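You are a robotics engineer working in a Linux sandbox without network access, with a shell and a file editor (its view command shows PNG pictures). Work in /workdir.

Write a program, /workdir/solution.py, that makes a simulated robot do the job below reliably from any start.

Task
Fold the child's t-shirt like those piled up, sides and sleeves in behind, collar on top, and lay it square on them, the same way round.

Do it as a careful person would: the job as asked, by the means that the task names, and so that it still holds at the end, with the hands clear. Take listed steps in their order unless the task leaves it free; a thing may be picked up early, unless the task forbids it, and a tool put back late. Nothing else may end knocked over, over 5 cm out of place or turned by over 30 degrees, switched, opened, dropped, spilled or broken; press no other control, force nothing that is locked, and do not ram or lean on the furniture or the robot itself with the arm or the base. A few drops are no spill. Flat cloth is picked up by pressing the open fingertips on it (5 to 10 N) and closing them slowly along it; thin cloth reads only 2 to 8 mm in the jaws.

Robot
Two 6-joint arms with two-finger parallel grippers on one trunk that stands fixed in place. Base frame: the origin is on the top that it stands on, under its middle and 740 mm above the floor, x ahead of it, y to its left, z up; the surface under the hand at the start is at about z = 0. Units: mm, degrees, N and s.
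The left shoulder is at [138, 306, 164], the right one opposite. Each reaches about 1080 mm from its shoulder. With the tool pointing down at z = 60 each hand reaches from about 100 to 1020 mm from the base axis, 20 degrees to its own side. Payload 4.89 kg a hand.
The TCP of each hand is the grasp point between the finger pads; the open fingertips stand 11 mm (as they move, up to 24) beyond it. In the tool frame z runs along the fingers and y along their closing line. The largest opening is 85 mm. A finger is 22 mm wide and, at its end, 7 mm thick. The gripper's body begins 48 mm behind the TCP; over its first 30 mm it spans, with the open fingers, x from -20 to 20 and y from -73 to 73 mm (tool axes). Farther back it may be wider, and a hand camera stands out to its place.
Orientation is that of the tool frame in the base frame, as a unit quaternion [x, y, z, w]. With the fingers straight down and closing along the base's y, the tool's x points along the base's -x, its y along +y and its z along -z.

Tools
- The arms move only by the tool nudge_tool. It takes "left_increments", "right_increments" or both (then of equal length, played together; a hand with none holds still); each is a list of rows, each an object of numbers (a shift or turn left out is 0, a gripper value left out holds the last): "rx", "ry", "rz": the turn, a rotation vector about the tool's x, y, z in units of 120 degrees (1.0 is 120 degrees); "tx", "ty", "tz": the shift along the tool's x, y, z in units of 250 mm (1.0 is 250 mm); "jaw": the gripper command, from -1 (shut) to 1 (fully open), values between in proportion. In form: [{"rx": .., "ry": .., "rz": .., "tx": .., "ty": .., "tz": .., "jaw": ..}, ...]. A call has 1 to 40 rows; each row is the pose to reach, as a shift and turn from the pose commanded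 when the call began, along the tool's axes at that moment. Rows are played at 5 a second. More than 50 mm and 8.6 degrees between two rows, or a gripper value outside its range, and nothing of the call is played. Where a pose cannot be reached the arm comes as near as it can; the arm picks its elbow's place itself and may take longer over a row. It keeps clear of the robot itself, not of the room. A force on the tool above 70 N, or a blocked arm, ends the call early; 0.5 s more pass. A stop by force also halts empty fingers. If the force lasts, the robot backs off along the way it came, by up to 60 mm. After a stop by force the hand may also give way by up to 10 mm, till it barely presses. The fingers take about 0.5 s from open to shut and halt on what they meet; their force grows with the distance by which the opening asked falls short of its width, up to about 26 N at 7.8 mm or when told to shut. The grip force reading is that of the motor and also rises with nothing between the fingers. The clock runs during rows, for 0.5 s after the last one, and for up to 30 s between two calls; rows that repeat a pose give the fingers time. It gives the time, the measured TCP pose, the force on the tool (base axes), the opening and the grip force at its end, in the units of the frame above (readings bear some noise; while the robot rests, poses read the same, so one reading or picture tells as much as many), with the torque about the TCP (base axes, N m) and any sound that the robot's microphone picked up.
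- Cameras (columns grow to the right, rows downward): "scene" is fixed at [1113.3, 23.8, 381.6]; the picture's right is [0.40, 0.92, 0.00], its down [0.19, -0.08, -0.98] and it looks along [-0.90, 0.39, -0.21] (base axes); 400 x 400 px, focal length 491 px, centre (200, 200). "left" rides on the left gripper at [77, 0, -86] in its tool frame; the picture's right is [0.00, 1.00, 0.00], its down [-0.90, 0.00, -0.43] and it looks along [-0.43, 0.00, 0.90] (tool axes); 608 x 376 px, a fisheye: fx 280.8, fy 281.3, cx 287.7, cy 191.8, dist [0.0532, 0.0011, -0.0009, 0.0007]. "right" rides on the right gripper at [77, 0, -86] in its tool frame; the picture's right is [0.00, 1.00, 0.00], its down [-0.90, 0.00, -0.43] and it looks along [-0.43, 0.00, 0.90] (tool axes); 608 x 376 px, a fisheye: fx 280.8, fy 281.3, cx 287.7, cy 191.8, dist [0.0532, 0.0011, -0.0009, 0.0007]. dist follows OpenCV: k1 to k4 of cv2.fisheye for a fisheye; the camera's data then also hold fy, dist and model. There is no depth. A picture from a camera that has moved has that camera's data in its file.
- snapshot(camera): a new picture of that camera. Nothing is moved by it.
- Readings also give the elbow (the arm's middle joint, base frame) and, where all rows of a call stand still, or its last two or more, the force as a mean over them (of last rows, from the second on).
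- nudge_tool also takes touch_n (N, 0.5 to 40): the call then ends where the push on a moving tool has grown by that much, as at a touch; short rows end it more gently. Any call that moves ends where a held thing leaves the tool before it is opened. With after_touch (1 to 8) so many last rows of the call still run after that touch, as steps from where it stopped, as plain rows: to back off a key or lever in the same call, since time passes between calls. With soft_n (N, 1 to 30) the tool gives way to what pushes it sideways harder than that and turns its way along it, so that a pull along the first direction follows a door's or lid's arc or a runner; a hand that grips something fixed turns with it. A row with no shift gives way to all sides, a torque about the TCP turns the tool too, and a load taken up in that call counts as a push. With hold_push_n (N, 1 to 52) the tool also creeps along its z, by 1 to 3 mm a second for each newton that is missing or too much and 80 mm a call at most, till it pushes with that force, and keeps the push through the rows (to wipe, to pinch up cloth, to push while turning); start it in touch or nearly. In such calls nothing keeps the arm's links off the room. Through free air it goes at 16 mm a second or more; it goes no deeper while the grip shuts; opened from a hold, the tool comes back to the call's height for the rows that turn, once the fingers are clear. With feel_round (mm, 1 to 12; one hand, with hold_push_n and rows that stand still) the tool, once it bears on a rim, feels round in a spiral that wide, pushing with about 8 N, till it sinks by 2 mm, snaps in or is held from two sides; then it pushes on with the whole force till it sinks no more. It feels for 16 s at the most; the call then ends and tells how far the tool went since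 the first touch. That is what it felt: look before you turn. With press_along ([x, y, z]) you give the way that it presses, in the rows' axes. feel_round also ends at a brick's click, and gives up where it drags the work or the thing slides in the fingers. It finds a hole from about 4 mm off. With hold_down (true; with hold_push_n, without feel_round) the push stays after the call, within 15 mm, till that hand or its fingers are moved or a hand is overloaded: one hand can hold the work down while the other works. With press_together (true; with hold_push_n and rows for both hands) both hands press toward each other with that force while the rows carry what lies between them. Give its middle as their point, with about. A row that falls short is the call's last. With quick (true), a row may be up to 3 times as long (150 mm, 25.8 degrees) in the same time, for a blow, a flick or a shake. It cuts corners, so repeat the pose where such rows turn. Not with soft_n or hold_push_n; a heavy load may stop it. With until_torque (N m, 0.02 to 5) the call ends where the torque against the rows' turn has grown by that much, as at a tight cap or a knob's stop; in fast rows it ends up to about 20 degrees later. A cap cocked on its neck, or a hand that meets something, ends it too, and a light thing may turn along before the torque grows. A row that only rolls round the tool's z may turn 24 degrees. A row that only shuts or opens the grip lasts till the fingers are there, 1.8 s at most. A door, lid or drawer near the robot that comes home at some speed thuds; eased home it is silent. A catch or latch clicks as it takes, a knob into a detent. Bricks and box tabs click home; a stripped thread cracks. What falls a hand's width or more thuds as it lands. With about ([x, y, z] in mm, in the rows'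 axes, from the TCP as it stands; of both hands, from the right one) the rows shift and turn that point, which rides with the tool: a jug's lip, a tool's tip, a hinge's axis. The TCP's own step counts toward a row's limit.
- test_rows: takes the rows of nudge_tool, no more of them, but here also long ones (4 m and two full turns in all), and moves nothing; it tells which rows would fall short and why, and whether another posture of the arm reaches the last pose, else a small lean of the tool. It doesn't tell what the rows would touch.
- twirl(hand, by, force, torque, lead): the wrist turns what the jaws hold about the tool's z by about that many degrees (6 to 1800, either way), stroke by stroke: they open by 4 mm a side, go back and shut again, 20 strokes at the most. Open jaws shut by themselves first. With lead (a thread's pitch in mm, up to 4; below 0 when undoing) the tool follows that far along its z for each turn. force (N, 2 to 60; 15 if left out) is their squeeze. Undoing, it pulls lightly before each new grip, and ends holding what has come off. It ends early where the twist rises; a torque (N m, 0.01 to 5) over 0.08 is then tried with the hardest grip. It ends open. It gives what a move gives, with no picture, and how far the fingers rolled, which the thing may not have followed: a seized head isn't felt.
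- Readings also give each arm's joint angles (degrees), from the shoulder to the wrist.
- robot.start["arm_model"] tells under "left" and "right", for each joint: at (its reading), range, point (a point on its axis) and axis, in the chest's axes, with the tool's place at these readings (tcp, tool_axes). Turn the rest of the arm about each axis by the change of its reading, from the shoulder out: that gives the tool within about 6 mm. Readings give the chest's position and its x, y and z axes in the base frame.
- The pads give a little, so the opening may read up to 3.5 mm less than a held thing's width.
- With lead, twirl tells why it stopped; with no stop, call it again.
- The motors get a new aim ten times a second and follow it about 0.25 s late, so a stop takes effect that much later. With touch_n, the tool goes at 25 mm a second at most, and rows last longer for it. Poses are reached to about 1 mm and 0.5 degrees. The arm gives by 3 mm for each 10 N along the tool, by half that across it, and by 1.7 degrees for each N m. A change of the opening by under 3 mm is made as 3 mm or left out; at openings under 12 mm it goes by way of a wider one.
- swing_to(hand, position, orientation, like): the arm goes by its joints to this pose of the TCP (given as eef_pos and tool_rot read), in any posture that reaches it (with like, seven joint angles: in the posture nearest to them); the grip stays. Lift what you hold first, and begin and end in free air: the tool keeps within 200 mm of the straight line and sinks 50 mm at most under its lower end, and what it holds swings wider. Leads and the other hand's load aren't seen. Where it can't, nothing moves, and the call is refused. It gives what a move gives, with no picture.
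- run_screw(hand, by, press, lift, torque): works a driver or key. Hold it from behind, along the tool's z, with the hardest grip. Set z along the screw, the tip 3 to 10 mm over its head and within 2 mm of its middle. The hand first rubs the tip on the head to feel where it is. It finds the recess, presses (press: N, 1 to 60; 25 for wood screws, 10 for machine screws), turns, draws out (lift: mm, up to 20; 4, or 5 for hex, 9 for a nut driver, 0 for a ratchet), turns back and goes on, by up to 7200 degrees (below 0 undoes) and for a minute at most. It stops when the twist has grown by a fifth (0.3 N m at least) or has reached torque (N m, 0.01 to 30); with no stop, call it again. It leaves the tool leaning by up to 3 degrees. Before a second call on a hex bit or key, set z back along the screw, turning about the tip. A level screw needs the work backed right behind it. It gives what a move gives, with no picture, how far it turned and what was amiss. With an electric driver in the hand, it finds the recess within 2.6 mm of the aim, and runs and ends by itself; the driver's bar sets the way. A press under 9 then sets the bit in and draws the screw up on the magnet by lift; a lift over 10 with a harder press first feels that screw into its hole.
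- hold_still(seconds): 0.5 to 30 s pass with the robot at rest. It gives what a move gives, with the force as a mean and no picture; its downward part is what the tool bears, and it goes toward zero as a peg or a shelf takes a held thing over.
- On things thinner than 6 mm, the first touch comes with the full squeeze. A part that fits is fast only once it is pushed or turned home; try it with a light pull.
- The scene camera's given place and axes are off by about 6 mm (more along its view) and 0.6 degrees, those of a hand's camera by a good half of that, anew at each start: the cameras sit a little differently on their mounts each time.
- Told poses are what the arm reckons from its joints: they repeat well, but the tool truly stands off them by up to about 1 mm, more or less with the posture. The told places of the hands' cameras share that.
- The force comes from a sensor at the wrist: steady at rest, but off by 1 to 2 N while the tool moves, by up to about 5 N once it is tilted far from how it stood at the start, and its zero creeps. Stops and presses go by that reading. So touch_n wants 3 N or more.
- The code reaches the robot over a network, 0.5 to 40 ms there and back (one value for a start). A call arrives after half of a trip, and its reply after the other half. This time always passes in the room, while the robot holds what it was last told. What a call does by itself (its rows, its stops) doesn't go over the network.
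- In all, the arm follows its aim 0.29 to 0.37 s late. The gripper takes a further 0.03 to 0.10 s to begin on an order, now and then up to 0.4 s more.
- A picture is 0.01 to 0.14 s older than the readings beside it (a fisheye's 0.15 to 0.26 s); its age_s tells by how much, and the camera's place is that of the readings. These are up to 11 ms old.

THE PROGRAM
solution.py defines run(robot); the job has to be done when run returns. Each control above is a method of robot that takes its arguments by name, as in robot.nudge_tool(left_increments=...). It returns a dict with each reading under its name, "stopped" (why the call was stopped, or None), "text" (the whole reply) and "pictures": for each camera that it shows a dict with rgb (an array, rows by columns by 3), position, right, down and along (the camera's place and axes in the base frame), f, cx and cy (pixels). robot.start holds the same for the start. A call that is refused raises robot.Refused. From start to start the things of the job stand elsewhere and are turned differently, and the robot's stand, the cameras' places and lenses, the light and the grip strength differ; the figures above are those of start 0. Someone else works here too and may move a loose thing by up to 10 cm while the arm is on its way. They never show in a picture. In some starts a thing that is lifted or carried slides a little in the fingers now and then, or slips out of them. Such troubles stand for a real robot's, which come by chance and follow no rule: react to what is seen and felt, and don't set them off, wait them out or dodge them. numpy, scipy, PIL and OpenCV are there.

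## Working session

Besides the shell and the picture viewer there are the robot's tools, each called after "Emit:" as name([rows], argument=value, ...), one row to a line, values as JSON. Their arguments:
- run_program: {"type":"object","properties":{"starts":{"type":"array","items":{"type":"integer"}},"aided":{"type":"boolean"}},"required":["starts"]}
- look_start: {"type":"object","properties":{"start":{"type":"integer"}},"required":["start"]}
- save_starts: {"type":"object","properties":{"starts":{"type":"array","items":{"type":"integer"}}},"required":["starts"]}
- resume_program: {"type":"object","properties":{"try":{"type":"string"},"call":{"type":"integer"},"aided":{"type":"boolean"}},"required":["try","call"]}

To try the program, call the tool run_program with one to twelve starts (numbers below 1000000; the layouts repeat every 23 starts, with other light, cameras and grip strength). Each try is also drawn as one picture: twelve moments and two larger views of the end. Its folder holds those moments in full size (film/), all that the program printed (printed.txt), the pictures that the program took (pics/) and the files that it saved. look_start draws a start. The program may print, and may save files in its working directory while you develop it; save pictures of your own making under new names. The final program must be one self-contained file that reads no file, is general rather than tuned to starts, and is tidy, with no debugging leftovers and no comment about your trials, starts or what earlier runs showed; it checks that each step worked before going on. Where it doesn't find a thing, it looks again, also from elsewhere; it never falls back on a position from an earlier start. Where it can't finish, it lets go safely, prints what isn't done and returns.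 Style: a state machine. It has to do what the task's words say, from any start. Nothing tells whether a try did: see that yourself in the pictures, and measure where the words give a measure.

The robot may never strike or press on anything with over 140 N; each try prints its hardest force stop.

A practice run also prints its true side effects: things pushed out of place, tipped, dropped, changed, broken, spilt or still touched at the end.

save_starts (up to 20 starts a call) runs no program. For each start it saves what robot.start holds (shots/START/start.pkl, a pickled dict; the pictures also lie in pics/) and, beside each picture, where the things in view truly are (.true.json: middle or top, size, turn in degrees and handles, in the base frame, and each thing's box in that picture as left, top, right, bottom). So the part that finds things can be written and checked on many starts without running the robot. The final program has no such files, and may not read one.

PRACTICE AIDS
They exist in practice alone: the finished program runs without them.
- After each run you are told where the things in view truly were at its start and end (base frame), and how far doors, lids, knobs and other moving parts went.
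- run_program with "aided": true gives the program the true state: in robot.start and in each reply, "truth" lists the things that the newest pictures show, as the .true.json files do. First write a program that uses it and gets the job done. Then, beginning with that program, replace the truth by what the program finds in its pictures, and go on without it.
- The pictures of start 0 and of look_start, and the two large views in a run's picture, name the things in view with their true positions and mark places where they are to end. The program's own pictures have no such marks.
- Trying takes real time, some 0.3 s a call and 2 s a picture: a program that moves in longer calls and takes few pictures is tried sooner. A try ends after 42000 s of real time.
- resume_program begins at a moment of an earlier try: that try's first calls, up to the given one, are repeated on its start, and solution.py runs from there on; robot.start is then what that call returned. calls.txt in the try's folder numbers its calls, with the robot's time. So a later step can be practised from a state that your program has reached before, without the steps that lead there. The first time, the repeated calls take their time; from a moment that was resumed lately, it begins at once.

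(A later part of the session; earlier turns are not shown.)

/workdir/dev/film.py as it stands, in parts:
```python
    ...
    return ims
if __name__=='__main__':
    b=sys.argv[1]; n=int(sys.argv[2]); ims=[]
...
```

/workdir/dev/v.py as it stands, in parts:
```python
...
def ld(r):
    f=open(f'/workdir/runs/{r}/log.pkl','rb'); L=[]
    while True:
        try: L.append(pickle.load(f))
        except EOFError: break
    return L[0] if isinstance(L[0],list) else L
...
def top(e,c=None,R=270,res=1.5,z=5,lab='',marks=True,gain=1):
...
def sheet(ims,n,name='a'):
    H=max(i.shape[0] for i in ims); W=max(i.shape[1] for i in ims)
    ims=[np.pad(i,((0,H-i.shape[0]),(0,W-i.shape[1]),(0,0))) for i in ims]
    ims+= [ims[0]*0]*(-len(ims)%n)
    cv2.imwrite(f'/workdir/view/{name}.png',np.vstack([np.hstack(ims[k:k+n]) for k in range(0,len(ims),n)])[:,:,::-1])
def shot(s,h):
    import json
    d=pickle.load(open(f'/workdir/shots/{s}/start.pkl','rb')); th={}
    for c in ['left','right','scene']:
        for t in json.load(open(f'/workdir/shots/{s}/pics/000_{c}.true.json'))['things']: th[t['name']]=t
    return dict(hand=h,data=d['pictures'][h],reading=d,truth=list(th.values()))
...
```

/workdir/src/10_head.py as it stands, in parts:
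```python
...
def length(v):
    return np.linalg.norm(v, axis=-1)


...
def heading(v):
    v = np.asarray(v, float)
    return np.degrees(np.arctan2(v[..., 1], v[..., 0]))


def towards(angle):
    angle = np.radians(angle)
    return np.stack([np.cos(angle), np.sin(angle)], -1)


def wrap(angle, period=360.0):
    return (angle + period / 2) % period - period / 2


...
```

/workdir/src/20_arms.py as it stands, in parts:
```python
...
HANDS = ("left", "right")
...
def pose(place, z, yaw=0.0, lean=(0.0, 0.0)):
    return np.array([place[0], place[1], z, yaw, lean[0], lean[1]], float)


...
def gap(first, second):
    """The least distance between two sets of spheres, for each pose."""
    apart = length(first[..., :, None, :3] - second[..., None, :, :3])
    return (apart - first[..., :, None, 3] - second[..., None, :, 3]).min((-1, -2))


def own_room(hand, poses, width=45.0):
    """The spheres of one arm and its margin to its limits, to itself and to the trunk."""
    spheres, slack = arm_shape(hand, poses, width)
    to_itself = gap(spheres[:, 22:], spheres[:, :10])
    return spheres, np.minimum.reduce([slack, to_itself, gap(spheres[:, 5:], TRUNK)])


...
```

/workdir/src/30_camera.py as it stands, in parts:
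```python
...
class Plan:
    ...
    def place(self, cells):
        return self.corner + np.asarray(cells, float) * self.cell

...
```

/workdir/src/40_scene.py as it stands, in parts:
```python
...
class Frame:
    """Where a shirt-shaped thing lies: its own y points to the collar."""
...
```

```bash
cd /workdir/dev; ls ../shots | sort -n | tr '\n' ' '; ls ../runs | tr '\n' ' '; python -c "
from v import *
import json
for s in range(23):
    e=shot(s,'left')
    if s==5: print(json.dumps(e['truth'])[:2500])
    for t in e['truth']:
        if 'pile' in t['name'] or 'fold' in t['name']: print(s,t['name'],t.get('centre'),t.get('yaw'),t.get('turn'),t.get('size'))
"; cat ../runs/009_start132/dev.txt | cut -c1-220 | tail -45
```

```text
0 1 2 3 4 5 6 7 8 9 10 11 12 13 14 15 16 17 18 19 20 21 22 23 24 25 46 47 002_start1 004_start0 005_start0 005_start11 005_start23 005_start5 006_start0 006_start1 006_start17 006_start18 006_start19 006_start2 006_start22 006_start3 006_start42 006_start45 006_start5 006_start6 007_start3 008_start18 009_start115 009_start116 009_start118 009_start119 009_start120 009_start121 009_start122 009_start123 009_start124 009_start127 009_start132 009_start133 0 folded t-shirt [708.0, 291.0, 30.0] 42.0 None [180.0, 199.0, 20.0]
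1 folded t-shirt [671.0, 316.0, 10.0] 55.0 None [180.0, 199.0, 20.0]
2 folded t-shirt [687.0, 338.0, 10.0] 52.0 None [180.0, 199.0, 20.0]
3 folded t-shirt [705.0, 286.0, 10.0] 52.0 None [180.0, 199.0, 20.0]
4 folded t-shirt [719.0, 300.0, 10.0] 37.0 None [180.0, 199.0, 20.0]
[{"name": "small t-shirt", "centre": [522.0, -255.0, 32.0], "corners": [[617.0, -302.0, 14.0], [595.0, -174.0, 2.0], [440.0, -178.0, 11.0], [465.0, -348.0, 5.0]], "top_z": 108.0, "own_corners": [[447.0, -323.0, 6.0], [532.0, -296.0, 2.0], [618.0, -290.0, 3.0], [450.0, -184.0, 1.0]], "lies_open": 0.23, "neck": [597.0, -180.0, 9.0], "box": [126, 270, 269, 382]}, {"name": "folded t-shirt", "centre": [326.0, -500.0, 10.0], "size": [180.0, 199.0, 20.0], "yaw": -49.0, "tilt": 0, "foot_top_z": [-2.0, 22.0], "box": [94, 269, 185, 290]}]
5 folded t-shirt [326.0, -500.0, 10.0] -49.0 None [180.0, 199.0, 20.0]
6 folded t-shirt [393.0, -634.0, 10.0] -48.0 None [180.0, 199.0, 20.0]
8 folded t-shirt [663.0, 332.0, 10.0] 46.0 None [180.0, 199.0, 20.0]
9 folded t-shirt [401.0, -604.0, 10.0] -46.0 None [180.0, 199.0, 20.0]
10 folded t-shirt [705.0, 279.0, 10.0] 53.0 None [180.0, 199.0, 20.0]
11 folded t-shirt [388.0, 38.0, 10.0] 25.0 None [180.0, 199.0, 20.0]
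12 folded t-shirt [325.0, -487.0, 10.0] -47.0 None [180.0, 199.0, 20.0]
13 folded t-shirt [420.0, 55.0, 10.0] 46.0 None [180.0, 199.0, 20.0]
15 folded t-shirt [387.0, -606.0, 10.0] -63.0 None [180.0, 199.0, 20.0]
17 folded t-shirt [281.0, -496.0, 10.0] -54.0 None [180.0, 199.0, 20.0]
18 folded t-shirt [290.0, -487.0, 10.0] -43.0 None [180.0, 199.0, 20.0]
19 folded t-shirt [306.0, -485.0, 10.0] -36.0 None [180.0, 199.0, 20.0]
20 folded t-shirt [396.0, -601.0, 10.0] -50.0 None [180.0, 199.0, 20.0]
21 folded t-shirt [382.0, -528.0, 10.0] -30.0 None [180.0, 199.0, 20.0]
22 folded t-shirt [288.0, -503.0, 10.0] -33.0 None [180.0, 199.0, 20.0]
stage ('right in', np.float64(0.86), array([528.,  73.]), -138, np.float64(0.61), 12)
== tuck_second_side
move -1 [528.  73.] -138 {'left': ([562.0, 12.0], [42.0, 0.0, 0.0], [566.0, 9.0, 9.0, 42.0, 0.0, 0.0]), 'right': ([326.0, -204.0], [42.0, 0.0, 0.0], [328.0, -207.0, 9.0, 42.0, 0.0, 0.0])}
50 t=120.7 real=1751 rows=15 |l [576, -6, 151] w45.1 g0 F[-0.6, 0.0, 0.3] |r [342, -222, 152] w44.8 g0 F[0.4, -0.1, -0.1] 
51 snap#14 left ([[616.0, -37.0, 21.0], [510.0, 90.0, 2.0], [312.0, -139.0, 1.0], [425.0, -197.0, 4.0]], [271.0, -192.0, 2.0], 0.64, 34.0)
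52 t=124.8 real=1837 rows=14 |l [561, 11, 36] w3.5 g38 F[-0.3, -0.2, -0.3] |r [326, -205, 36] w4.5 g5 F[-0.1, -0.8, -0.4] 
miss 1.0298203
53 t=127.0 real=1895 rows=8 |l [456, 127, 178] w3.5 g37 F[0.1, -0.4, -0.7] |r [221, -90, 179] w4.5 g5 F[0.0, -0.3, -0.4] 
54 snap#15 scene ([[484.0, 131.0, 125.0], [513.0, 89.0, 2.0], [313.0, -140.0, 1.0], [292.0, -81.0, 47.0]], [197.0, -109.0, 101.0], 0.29, 177.0)
55 t=129.4 real=1950 rows=9 |l [564, 8, 33] w3.5 g38 F[-0.4, -0.1, 1.0] |r [329, -209, 33] w4.5 g5 F[-0.4, 0.5, -0.1] 
56 t=131.6 real=1990 rows=8 |l [601, -32, 92] w30.4 g0 F[0.0, -0.1, -0.4] |r [365, -249, 93] w30.4 g0 F[0.2, -0.2, -0.7] 
== examine
57 t=135.5 real=1998 rows=16 |l [398, 520, 402] w30.4 g0 F[0.1, -1.0, 0.1] |r [406, -54, 503] w85.1 g0 F[0.0, -0.5, -0.5] 
58 snap#16 right ([[586.0, 18.0, 2.0], [527.0, 78.0, 2.0], [328.0, -149.0, 1.0], [328.0, -113.0, 16.0]], [284.0, -199.0, 2.0], 0.53, 27.0)
stage ('strip', np.float64(0.95), array([548.,  55.]), -139, np.float64(0.97), 11)
== fold_in_half
move -27 [448. -27.] -139 {'left': ([350.0, -22.0], [-49.0, 0.0, 0.0], [387.0, 11.0, 15.0, -49.0, 0.0, 0.0]), 'right': ([438.0, -124.0], [131.0, 0.0, 0.0], [476.0, -93.0, 15.0, 131.0, 0.0, 0.0])}
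59 t=141.4 real=2016 rows=19 |l [366, -8, 151] w45.6 g0 F[-0.1, 0.0, 0.3] |r [456, -111, 151] w45.1 g0 F[-0.3, 0.0, -0.3] 
60 snap#17 left ([[586.0, 18.0, 2.0], [527.0, 78.0, 2.0], [328.0, -149.0, 1.0], [328.0, -113.0, 16.0]], [284.0, -199.0, 2.0], 0.53, 27.0)
61 t=144.9 real=2093 rows=14 |l [349, -23, 38] w8.0 g6 F[-0.1, -0.6, -0.1] |r [439, -126, 38] w6.7 g6 F[0.1, 0.0, -0.7] 
miss 2.1490502
62 t=147.5 real=2153 rows=10 |l [226, -127, 219] w8.0 g6 F[-0.4, -0.5, -0.1] |r [318, -231, 219] w6.7 g6 F[0.1, 0.0, -0.8] 
63 snap#18 scene ([[331.0, -197.0, 31.0], [249.0, -125.0, 30.0], [293.0, -175.0, 81.0], [260.0, -174.0, 103.0]], [269.0, -204.0, 23.0], 0.12, 217.0)
64 t=150.5 real=2229 rows=12 |l [386, 10, 39] w8.0 g7 F[-0.6, -0.8, 1.6] |r [477, -94, 39] w7.2 g6 F[-0.1, -0.7, 1.2] 
65 t=152.8 real=2275 rows=8 |l [426, 46, 99] w30.1 g0 F[-0.2, -0.2, -0.2] |r [518, -58, 99] w30.1 g0 F[0.3, -0.4, -0.5] 
== examine
66 t=157.4 real=2286 rows=20 |l [399, 520, 402] w30.1 g0 F[-0.3, -0.6, 0.4] |r [361, -93, 504] w85.1 g0 F[0.2, -0.4, -0.6] 
67 snap#19 right ([[370.0, -170.0, 8.0], [300.0, -81.0, 7.0], [372.0, -114.0, 8.0], [364.0, -84.0, 22.0]], [332.0, -159.0, 2.0], 0.3, 35.0)
stage ('packet', np.float64(0.91), array([587., 110.]), -135, np.float64(0.82), 17)
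== stack
68 t=160.4 real=2294 rows=10 |l [399, 520, 403] w30.1 g0 F[-0.1, -0.7, -0.3] |r [274, -487, 354] w85.1 g0 F[0.0, -0.7, -0.3] 
69 snap#20 right ([[370.0, -170.0, 8.0], [300.0, -81.0, 7.0], [372.0, -114.0, 8.0], [364.0, -84.0, 22.0]], [332.0, -159.0, 2.0], 0.3, 35.0)
move -13 [ 285. -497.] 37 {'right': ([434.0, -40.0], [135.0, -9.0, 8.0], [230.0, -538.0, 54.0, -53.0, 7.0, -10.0])}
70 t=164.9 real=2304 rows=18 |l [399, 520, 403] w30.1 g0 F[0.0, -0.6, -0.2] |r [447, -22, 154] w45.1 g0 F[-0.8, -0.7, -0.5] 
71 snap#21 right ([[370.0, -170.0, 8.0], [300.0, -81.0, 7.0], [372.0, -114.0, 8.0], [364.0, -84.0, 22.0]], [332.0, -159.0, 2.0], 0.3, 35.0)
72 t=168.3 real=2363 rows=14 |l [399, 520, 403] w30.1 g0 F[-0.1, -0.7, 0.0] |r [431, -38, 41] w4.5 g6 F[-0.4, -0.1, -0.4] 
miss 0.13182218
73 t=175.4 real=2507 rows=32 |l [399, 520, 403] w30.1 g0 F[-0.3, -0.6, 0.0] |r [404, -416, 259] w4.5 g6 F[0.0, -0.5, -0.8] 
74 snap#22 scene ([[349.0, -406.0, 27.0], [363.0, -456.0, 45.0], [388.0, -407.0, 70.0], [413.0, -417.0, 88.0]], [427.0, -387.0, 59.0], 0.12, 252.0)
75 t=178.4 real=2583 rows=12 |l [399, 520, 403] w30.1 g0 F[0.0, -0.8, -0.1] |r [233, -543, 78] w4.5 g6 F[1.0, -0.2, 0.3] 
76 t=180.6 real=2632 rows=8 |l [399, 520, 403] w30.1 g0 F[-0.3, -0.7, -0.3] |r [189, -576, 140] w30.4 g0 F[0.4, -0.8, -0.6] 
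== check
77 t=183.0 real=2657 rows=9 |l [399, 520, 403] w30.1 g0 F[-0.1, -0.8, -0.3] |r [274, -497, 355] w84.8 g0 F[-0.1, -0.7, -0.6] 
78 snap#23 right ([[368.0, -427.0, 34.0], [350.0, -486.0, 42.0], [351.0, -455.0, 55.0], [354.0, -480.0, 68.0]], [370.0, -454.0, 74.0], 0.23, 105.0)
79 t=184.5 real=2662 rows=4 |l [399, 520, 403] w30.1 g0 F[0.0, -0.6, -0.1] |r [400, -520, 405] w84.8 g0 F[-0.1, -0.4, -0.7] 
```

```bash
cd /workdir/dev; cat > reach.py <<'E'
from v import *
PILES={0:(708,291,42),1:(671,316,55),4:(719,300,37),8:(663,332,46),5:(326,-500,-49),6:(393,-634,-48),9:(401,-604,-46),11:(388,38,25),13:(420,55,46),12:(325,-487,-47),15:(387,-606,-63),17:(281,-496,-54),18:(290,-487,-43),19:(306,-485,-36),20:(396,-601,-50),21:(382,-528,-30),22:(288,-503,-33)}
LE=np.array([(0,0)]+[r*towards(a) for r in (12,24,36,48,60) for a in range(0,360,20)])
def best(pl,pr,z,yaw,need=10):
    opts={}
    for h,p in (('left',pl),('right',pr)):
        P=np.array([pose(p,z,y,l) for l in LE for y in (wrap(yaw,180),wrap(yaw,180)+180,wrap(yaw,180)-180)])
        s,m=own_room(h,P,20); ok=m>=min(need,m.max())-1e-6
        opts[h]=P[ok],s[ok],m[ok]
    (PL,SL,ML),(PR,SR,MR)=opts['left'],opts['right']
    M=np.array([np.minimum(np.minimum(gap(s[None],SR),MR),m) for s,m in zip(SL,ML)])
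    cost=np.maximum(length(PL[:,4:])[:,None],length(PR[:,4:])[None])+0.2*(length(PL[:,4:])[:,None]+length(PR[:,4:])[None])+1000*np.maximum(need-M,0)
    i,j=np.unravel_index(np.argmin(cost),cost.shape)
    return "%3d L%2d/%4d R%2d/%4d"%(M[i,j],length(PL[i,4:]),heading(PL[i,4:]),length(PR[j,4:]),heading(PR[j,4:]))
if __name__=='__main__':
  for s,(x,y,t) in PILES.items():
    F=Frame((x,y),t+90)
    print(s,x,y,t+90)
    for name,a in (('fold',0),('collar',180),('lside',-90),('rside',90)):
        G=Frame(F.origin,F.collar+a); out=[]
        for yy,z in ((100,230),(10,140),(-75,52)):
            p,q=G.place((-65,yy)),G.place((65,yy))
            r=[best(p,q,z,G.collar-90),best(q,p,z,G.collar-90)]
            out.append(r)
        k=int(min(int(o[1][:o[1].index('L')]) for o in out)>min(int(o[0][:o[0].index('L')]) for o in out))
        print('   %-7s'%name,k,' | '.join(o[k] for o in out))
E
time python reach.py
```

```text
0 708 291 132
   fold    1  18 L 0/   0 R23/-100 |  34 L 0/   0 R11/-100 |  50 L 0/   0 R11/-100
   collar  0  15 L 0/   0 R12/-160 |  35 L 0/   0 R11/-100 |  31 L 0/   0 R11/-100
   lside   0  12 L 0/   0 R60/-160 |  20 L 0/   0 R24/-160 |  21 L 0/   0 R 0/   0
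   rside   0  30 L12/   0 R24/-160 |  16 L12/   0 R24/-160 |  20 L 0/   0 R47/-100
1 671 316 145
   fold    1  17 L 0/   0 R11/-100 |  42 L 0/   0 R11/-100 |  49 L 0/   0 R11/-100
   collar  0  21 L 0/   0 R23/-100 |  40 L 0/   0 R11/-100 |  47 L 0/   0 R11/-100
   lside   0  26 L 0/   0 R59/-140 |  12 L 0/   0 R24/-160 |  14 L 0/   0 R 0/   0
   rside   1  33 L 0/   0 R11/-100 |  11 L 0/   0 R23/-100 |  15 L 0/   0 R36/-140
4 719 300 127
   fold    1  16 L 0/   0 R23/-100 |  19 L 0/   0 R11/-100 |  41 L 0/   0 R11/-100
   collar  0  13 L 0/   0 R12/-140 |  22 L 0/   0 R11/-100 |  21 L 0/   0 R11/-100
   lside   0  26 L 0/   0 R59/-140 |  12 L 0/   0 R24/-160 |  12 L 0/   0 R 0/   0
   rside   0  17 L12/   0 R24/-160 |  15 L12/   0 R24/-140 |  17 L 0/   0 R48/-140
8 663 332 136
   fold    1  19 L 0/   0 R23/-100 |  34 L 0/   0 R11/-100 |  50 L 0/   0 R11/-100
   collar  0  11 L 0/   0 R12/-160 |  36 L 0/   0 R11/-100 |  28 L 0/   0 R11/-100
   lside   0  29 L 0/   0 R59/-140 |  11 L 0/   0 R23/-100 |  18 L 0/   0 R 0/   0
   rside   1  39 L 0/   0 R11/-100 |  16 L 0/   0 R23/-100 |  18 L 0/   0 R36/-140
5 326 -500 41
   fold    0  16 L11/  80 R11/-100 |  20 L11/  80 R11/ -40 |  16 L36/  40 R36/   0
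   collar  1  11 L36/  59 R 0/   0 |  14 L11/  80 R12/ -19 |  16 L11/  80 R11/-100
   lside   0  13 L47/  80 R 0/   0 |  24 L23/  80 R 0/   0 |  17 L 0/   0 R11/ -40
   rside   0  19 L23/ 100 R23/ -40 |  11 L36/ 100 R12/   0 |  11 L47/  80 R12/   0
6 393 -634 42
   fold    0  15 L36/ 100 R 0/   0 |  21 L47/  80 R 0/   0 |  10 L60/ 100 R48/  59
   collar  1  -2 L60/ 100 R60/  59 |  13 L47/  80 R 0/   0 |  21 L36/  80 R 0/   0
   lside   0 -84 L59/ 119 R 0/   0 |   7 L60/ 100 R 0/   0 |  28 L36/  80 R 0/   0
   rside   1  18 L36/  80 R 0/   0 |  27 L60/ 100 R 0/   0 | -56 L59/ 119 R 0/   0
9 401 -604 44
   fold    0  21 L36/  80 R 0/   0 |  13 L36/  80 R 0/   0 |  10 L47/  80 R12/  20
   collar  1   1 L60/ 100 R60/  59 |  16 L36/ 100 R 0/   0 |  10 L23/  80 R 0/   0
   lside   0 -55 L59/ 119 R 0/   0 |  15 L47/ 100 R 0/   0 |  15 L23/  80 R 0/   0
   rside   1  10 L23/ 100 R 0/   0 |  12 L47/  80 R 0/   0 | -27 L59/ 119 R 0/   0
11 388 38 115
   fold    1  54 L 0/   0 R11/-100 |  12 L 0/   0 R 0/   0 |  18 L 0/   0 R 0/   0
   collar  0  19 L 0/   0 R 0/   0 |  14 L 0/   0 R 0/   0 |  56 L 0/   0 R11/-100
   lside   0  38 L 0/   0 R 0/   0 |  38 L 0/   0 R 0/   0 |  38 L 0/   0 R 0/   0
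   rside   1  38 L 0/   0 R 0/   0 |  38 L 0/   0 R 0/   0 |  38 L 0/   0 R 0/   0
13 420 55 136
   fold    1  24 L 0/   0 R 0/   0 |  29 L 0/   0 R 0/   0 |  32 L 0/   0 R 0/   0
   collar  0  33 L 0/   0 R 0/   0 |  30 L 0/   0 R 0/   0 |  26 L 0/   0 R 0/   0
   lside   0  38 L 0/   0 R 0/   0 |  37 L 0/   0 R 0/   0 |  36 L 0/   0 R 0/   0
   rside   1  35 L 0/   0 R 0/   0 |  38 L 0/   0 R 0/   0 |  38 L 0/   0 R 0/   0
12 325 -487 43
   fold    0  15 L11/  80 R11/-100 |  19 L11/  80 R11/ -40 |  12 L36/  40 R36/   0
   collar  1  15 L36/  59 R 0/   0 |  14 L11/  80 R12/ -19 |  15 L11/  80 R11/-100
   lside   1  22 L60/ 100 R 0/   0 |  14 L23/ 100 R23/ -40 |  14 L24/  59 R36/   0
   rside   0  17 L23/ 100 R23/ -40 |  10 L23/ 100 R24/   0 |  10 L36/ 100 R11/ -40
15 387 -606 27
   fold    0  21 L36/ 100 R 0/   0 |  18 L36/  80 R 0/   0 |  14 L36/  80 R36/  40
   collar  1  16 L47/  80 R24/  40 |  16 L36/  80 R 0/   0 |  33 L36/  80 R 0/   0
   lside   0 -78 L59/ 119 R 0/   0 |  19 L60/ 100 R 0/   0 |  18 L23/ 100 R 0/   0
   rside   1  34 L36/  80 R 0/   0 |  19 L47/ 100 R 0/   0 | -48 L60/ 100 R 0/   0
17 281 -496 36
   fold    0  18 L11/  80 R11/-100 |  11 L24/  20 R12/ -80 |  15 L48/  20 R60/   0
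   collar  1  15 L36/  40 R 0/   0 |  11 L24/  40 R24/   0 |  14 L11/  80 R11/ -40
   lside   0  29 L47/  80 R 0/   0 |  13 L11/ 100 R11/-100 |  15 L12/   0 R23/ -40
   rside   0  11 L23/  80 R24/ -19 |  12 L24/  59 R36/   0 |  14 L47/  80 R12/   0
18 290 -487 47
   fold    0  14 L11/  80 R11/-100 |  11 L12/  20 R23/-100 |  12 L48/  40 R12/   0
   collar  1  25 L48/  40 R 0/   0 |  11 L24/  40 R12/-120 |  10 L23/  80 R 0/   0
   lside   0  13 L36/  80 R 0/   0 |  24 L11/  80 R 0/   0 |  19 L12/   0 R24/ -19
   rside   1  13 L12/   0 R23/ -40 |  22 L11/  80 R11/-100 |  27 L23/  80 R 0/   0
19 306 -485 54
   fold    0  10 L11/  80 R11/-100 |  11 L12/  40 R23/-100 |  10 L36/  40 R11/ -40
   collar  0  12 L60/  80 R12/ -80 |  12 L36/  80 R12/  40 |  18 L23/  80 R 0/   0
   lside   0  19 L36/  80 R 0/   0 |  27 L11/  80 R 0/   0 |  18 L12/   0 R12/   0
   rside   0  14 L36/ 119 R12/  20 |  11 L23/  80 R36/   0 |  18 L36/ 100 R24/   0
20 396 -601 40
   fold    0  21 L36/  80 R 0/   0 |  18 L36/  80 R 0/   0 |  10 L47/  80 R24/   0
   collar  1  13 L60/  80 R 0/   0 |  12 L36/  80 R 0/   0 |  11 L23/  80 R 0/   0
   lside   0 -57 L59/ 119 R 0/   0 |  15 L47/ 100 R 0/   0 |  18 L23/  80 R 0/   0
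   rside   1  12 L23/ 100 R 0/   0 |  13 L47/  80 R 0/   0 | -29 L59/ 119 R 0/   0
21 382 -528 60
   fold    0  15 L11/  80 R11/ -40 |  14 L23/ 100 R 0/   0 |  10 L36/  59 R 0/   0
   collar  1  20 L47/  80 R 0/   0 |  14 L23/ 100 R 0/   0 |  16 L11/  80 R11/ -40
   lside   0  20 L47/ 100 R 0/   0 |  14 L23/  80 R 0/   0 |  52 L11/  80 R 0/   0
   rside   1  20 L11/  80 R 0/   0 |  30 L23/  80 R 0/   0 |  12 L36/  80 R 0/   0
22 288 -503 57
   fold    0  17 L11/  80 R11/ -40 |  15 L24/  59 R12/-120 |  10 L48/  40 R24/  20
   collar  0  10 L60/  80 R12/   0 |  10 L36/  80 R12/  20 |  14 L23/  80 R11/ 100
   lside   0  17 L36/  80 R 0/   0 |  20 L11/  80 R 0/   0 |  18 L24/   0 R24/   0
   rside   1  13 L12/  40 R24/ -19 |  27 L11/  80 R 0/   0 |  29 L23/  80 R 0/   0
real	4m0.750s
user	3m30.315s
sys	0m29.900s
```

```bash
cd /workdir/dev; rm -f ../view/a.png; python -c "
from v import *
L=ld('009_start132')
for k,e in enumerate(L): print(k,e['call'],e['hand'],e['state'])
ims=[top(L[k],None,270,1.3,5,k,gain=1.2)[0] for k in (4,6,8,10,13,16,19)]+[top(L[20],(285,-497),270,1.3,36,20,gain=1.2)[0]]
sheet(ims,4)
"
```

```text
0 2 left survey
1 3 right survey
2 5 right examine
3 7 right draw_out
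4 13 right examine
5 15 left spread_by_ends
6 22 left examine
7 24 left spread_by_corner
8 31 right examine
9 33 left spread_by_hem
10 40 right examine
11 42 left tuck_second_side
12 45 scene tuck_second_side
13 49 right examine
14 51 left tuck_second_side
15 54 scene tuck_second_side
16 58 right examine
17 60 left fold_in_half
18 63 scene fold_in_half
19 67 right examine
20 69 right stack
21 71 right stack
22 74 scene stack
23 78 right check
```

View /workdir/view/a.png

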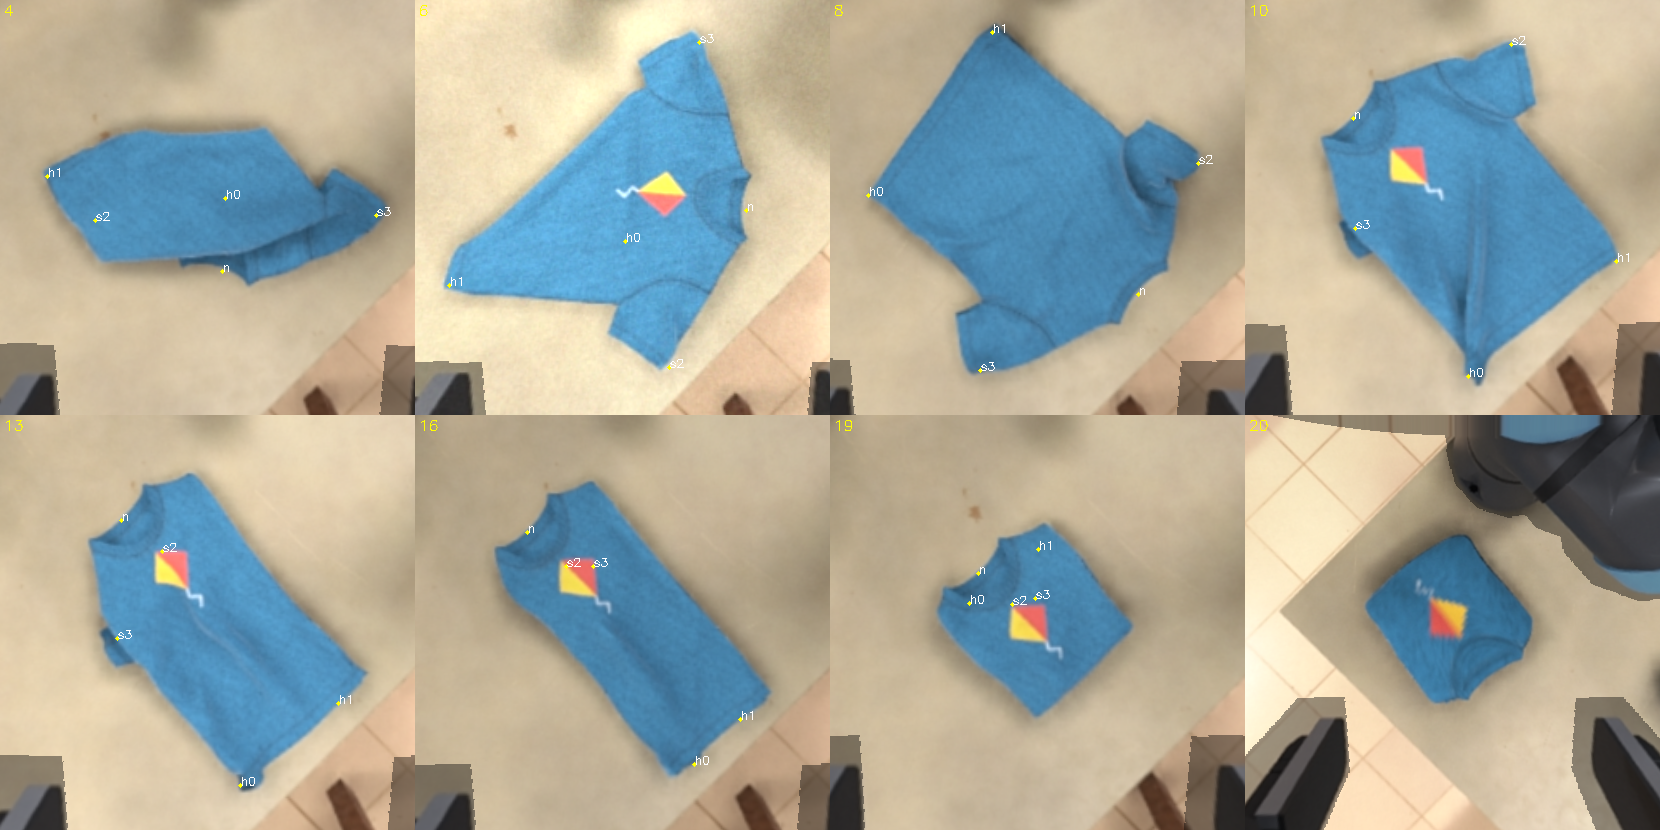

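```bash
cd /workdir/dev; python -c "
from v import *
d=pickle.load(open('/workdir/shots/0/start.pkl','rb'))
for h in HANDS:
    m=d['arm_model'][h]
    for k,v in m.items():
        if k=='joints':
            for j in v: print(h,j)
        else: print(h,k,v)
"; cat mock.py; cat ../runs/009_start132/calls.txt | tail -14 | cut -c1-200
```

```text
left at [-34.22, -18.52, 0.0, 103.08, 84.59, 90.04, -34.2]
left range [[-170.0, 170.0], [-95.0, 112.0], [0.0, 0.0], [2.0, 164.0], [-66.0, 273.0], [-170.0, 170.0], [-175.0, 175.0]]
left point [[60.0, 420.0, 0.0], [137.6, 305.9, 0.0], [137.6, 305.9, 0.0], [-47.7, 338.3, 403.0], [275.0, 557.8, 440.1], [346.4, 452.8, 440.1], [429.1, 509.1, 340.2]]
left axis [[0.0, 0.0, -1.0], [-0.5624, 0.8269, 0.0], [0.0, 0.0, 0.0], [-0.5624, 0.8269, 0.0], [0.5624, -0.8269, 0.0], [0.8269, 0.5624, 0.0004], [0.0001, -0.0008, 1.0]]
left slides [False, False, False, False, False, False, False]
left tcp [429.1, 509.2, 198.1]
left tool_axes [[-1.0, -0.0005, 0.0001], [-0.0005, 1.0, 0.0008], [-0.0001, 0.0008, -1.0]]
right at [39.07, 19.47, 0.0, 67.55, 87.01, 90.05, 39.13]
right range [[-170.0, 170.0], [-95.0, 112.0], [0.0, 0.0], [2.0, 164.0], [-66.0, 273.0], [-170.0, 170.0], [-175.0, 175.0]]
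right point [[60.0, -420.0, 0.0], [-27.0, -312.9, 0.0], [-27.0, -312.9, 0.0], [165.5, -325.3, 400.7], [469.5, -78.5, 421.2], [389.4, 20.1, 421.2], [467.1, 83.0, 321.1]]
right axis [[0.0, 0.0, 1.0], [-0.6303, 0.7763, 0.0], [0.0, 0.0, 0.0], [-0.6303, 0.7763, 0.0], [0.6303, -0.7763, 0.0], [-0.7763, -0.6303, 0.0001], [0.0005, -0.0007, -1.0]]
right slides [False, False, False, False, False, False, False]
right tcp [467.2, 82.9, 179.1]
right tool_axes [[-1.0, 0.001, -0.0005], [0.001, 1.0, -0.0007], [0.0005, -0.0007, -1.0]]
import sys,glob,os,json,pickle,time
sys.path.insert(0,'/workdir/dev')
from v import *
class Mock:
    class Refused(Exception): pass
    def __init__(s,n):
        d=pickle.load(open(f'/workdir/shots/{n}/start.pkl','rb')); e=shot(n,'left')
        s.T={h:(np.array(d[h+'_eef_pos'],float),Rotation.from_quat(d[h+'_tool_rot'])) for h in HANDS}; s.w=dict.fromkeys(HANDS,85.); s.t=0; s.minroom=99
        p=[t for t in e['truth'] if t['name'].startswith('folded')]
        s.pile=Frame(p[0]['centre'][:2],p[0]['yaw']+90) if p else Frame((696,309),126)
        P=[pic(shot(n,h)) for h in HANDS]; s.table=find_table(P,np.array([(60,420),(60,-420),s.pile.origin]))
        if n in (11,13): s.table=[(towards(45),468),(towards(-45),476)]
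        if n==2: s.table=[(towards(45),860),(towards(-45),476)]
        c=np.array(tee(e['truth'])['centre'][:2]); k=np.array(tee(e['truth'])['own_corners'][3][:2]); F=Frame(c,heading(k-c))
        s.poly=F.place([(0,115),(70,45),(100,-20),(60,-90),(-40,-100),(-100,-30),(-70,45)]); s.kite=None
        s.cam=d['pictures']['left']; s.start=s.read(); s.start['pictures']={h:s.shot(h) for h in HANDS}
    def read(s,stop=None):
        r=dict(clock=s.t,stopped=stop,text='')
        for h in HANDS: r.update({h+'_eef_pos':s.T[h][0].tolist(),h+'_tool_rot':s.T[h][1].as_quat().tolist(),h+'_width':s.w[h] or 4.,h+'_grip_force':0,h+'_contact_force':[0,0,0]})
        return r
    def nudge_tool(s,**k):
        n=0; paths={}
        for h in HANDS:
            rows=k.get(h+'_increments')
            if not rows: continue
            assert len(rows)<=40; n=len(rows); p0,r0=s.T[h]; paths[h]=[]
            for row in rows:
                p=p0+r0.apply([250*row.get(a,0) for a in('tx','ty','tz')]); r=r0*Rotation.from_rotvec([120*row.get(a,0) for a in('rx','ry','rz')],degrees=True)
                if length(p-s.T[h][0])>50 or np.degrees((r*s.T[h][1].inv()).magnitude())>8.6: raise s.Refused('step %s %s'%(length(p-s.T[h][0]),np.degrees((r*s.T[h][1].inv()).magnitude())))
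                s.T[h]=p,r
                if 'jaw' in row: assert -1<=row['jaw']<=1; s.w[h]=(row['jaw']+1)*42.5
        s.t+=n*.2+.5; return s.read()
    def shot(s,h):
        p,r=s.T[h]; pos=p+r.apply([77,0,-86]); A=r.apply([[0,1,0],[-.9025,0,-.4307],[-.4307,0,.9025]]); c=s.cam
        v,u=np.mgrid[:376,:608]; xy=np.stack([(u-c['cx'])/c['f'],(v-c['cy'])/c['fy']],-1); td=length(xy)+1e-9; th=td.copy()
        for _ in range(5): th=td/np.polyval([*c['dist'][::-1],1],th**2)
        ray=np.concatenate([xy/td[...,None]*np.sin(th)[...,None],np.cos(th)[...,None]],-1)@A
        def hit(z): return pos[:2]+ray[...,:2]*((z-pos[2])/np.minimum(ray[...,2],-1e-3))[...,None]
        im=np.where((table_margin(s.table,hit(0))>0)[...,None],[150,135,105],[210,190,160]).astype(float); pl=Plan((400,0),900,1.5)
        def paint(P,z,col): im[pl.sample(pl.fill(P),hit(z))>.5]=col
        def kite(F,z): paint(F.place([(0,33),(-30,3),(0,-35)]),z,(215,175,60)); paint(F.place([(0,33),(30,3),(0,-35)]),z,(195,85,70))
        paint(s.poly,4,(50,110,150))
        if s.kite: kite(s.kite,4)
        paint(s.pile.place(PILE_OUTLINE),36,(50,110,150)); kite(Frame(s.pile.place(PILE_KITE),s.pile.collar),36)
        return dict(c,rgb=im.astype(np.uint8),position=pos,right=A[0],down=A[1],along=A[2])
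    def snapshot(s,camera): return dict(s.read(),pictures={camera:s.shot(camera)})
def trial(n,facedown=False,verbose=False):
    R=Mock(n); J=Job(R); log=[]; cur=[None]; lay0=J.lay; play0=J.hands.play; cpu=[time.time()]; marks=[]
    def play(rows,*a,**k):
        full={h:rows[h] if h in rows else np.repeat(J.hands.aim[h][None],len(next(iter(rows.values()))),0) for h in HANDS}
        m=room(full)
        if m<5: log.append('ROOM%.0f'%m+':'+sys._getframe(2).f_code.co_name+'/'+sys._getframe(3).f_code.co_name)
        return play0(rows,*a,**k)
    J.hands.play=play; side=[]
    def lay(move,*a):
        lay0(move,*a); F=move.frame; st=cur[0]; log.append('(%d,%d,%d m%d)'%(*F.origin,F.collar,move.merit)); R.kite=None
        if st=='draw_out': R.poly=F.place([(0,-38),(60,60),(90,300),(30,420),(-40,330),(-80,200)])
        elif st=='spread_by_ends': R.poly=F.place([(-235,-15),(235,-15),(150,130),(20,265),(-40,205),(-20,160)])
        elif st=='spread_by_corner':
            G=Frame(F.place((140,235)),F.collar+180) if 0 else Frame(F.place((160,115)),F.collar+90); R.poly=G.place(SHIRT*[1,.88])
            if not facedown: R.poly=G.place(SHIRT*[1,.8])
        elif st=='spread_by_hem' or st.startswith('tuck'):
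            if st=='spread_by_hem': side.clear(); J.G=Frame(F.place((0,-27)),F.collar)
            else: side.append(int(np.sign(J.G.own(J.hands.aim['left'][:2])[0])))
            R.poly=J.G.place(with_sides(side)); R.kite=Frame(J.G.place(SHIRT_KITE),J.G.collar)
        elif st=='fold_in_half': G=Frame(F.place((0,-WAIST_LINE)),F.collar); R.poly=G.place(PACKET); R.kite=Frame(G.place(SHIRT_KITE),G.collar)
        elif st=='stack': R.poly=R.pile.place(PILE_OUTLINE*.5)
    J.lay=lay
    for name in 'survey examine draw_out spread_by_ends spread_by_corner spread_by_hem tuck_first_side tuck_second_side fold_in_half stack check recover'.split():
        def w(f=getattr(J,name),name=name):
            cur[0]=name; t0=time.time()
            if name!='examine': log.append(name.replace('spread_by_','').replace('_side',''))
            if len(log)>50: return None
            r=f(); dt=time.time()-t0
            if dt>6: log.append('%.0fs'%dt)
            return r
        setattr(J,name,w)
    J.run(); print(n,'t=%.0f'%R.t,' '.join(log),flush=True)
if __name__=='__main__':
    for a in sys.argv[1:]: trial(int(a.rstrip('d')),a.endswith('d'))
66 157.4 s nudge_tool
67 157.4 s snapshot
68 160.4 s nudge_tool
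69 160.4 s snapshot
70 164.9 s nudge_tool
71 164.9 s snapshot
72 168.3 s nudge_tool
73 175.4 s nudge_tool
74 175.4 s snapshot
75 178.4 s nudge_tool
76 180.6 s nudge_tool
77 183.0 s nudge_tool
78 183.0 s snapshot
79 184.5 s nudge_tool
```

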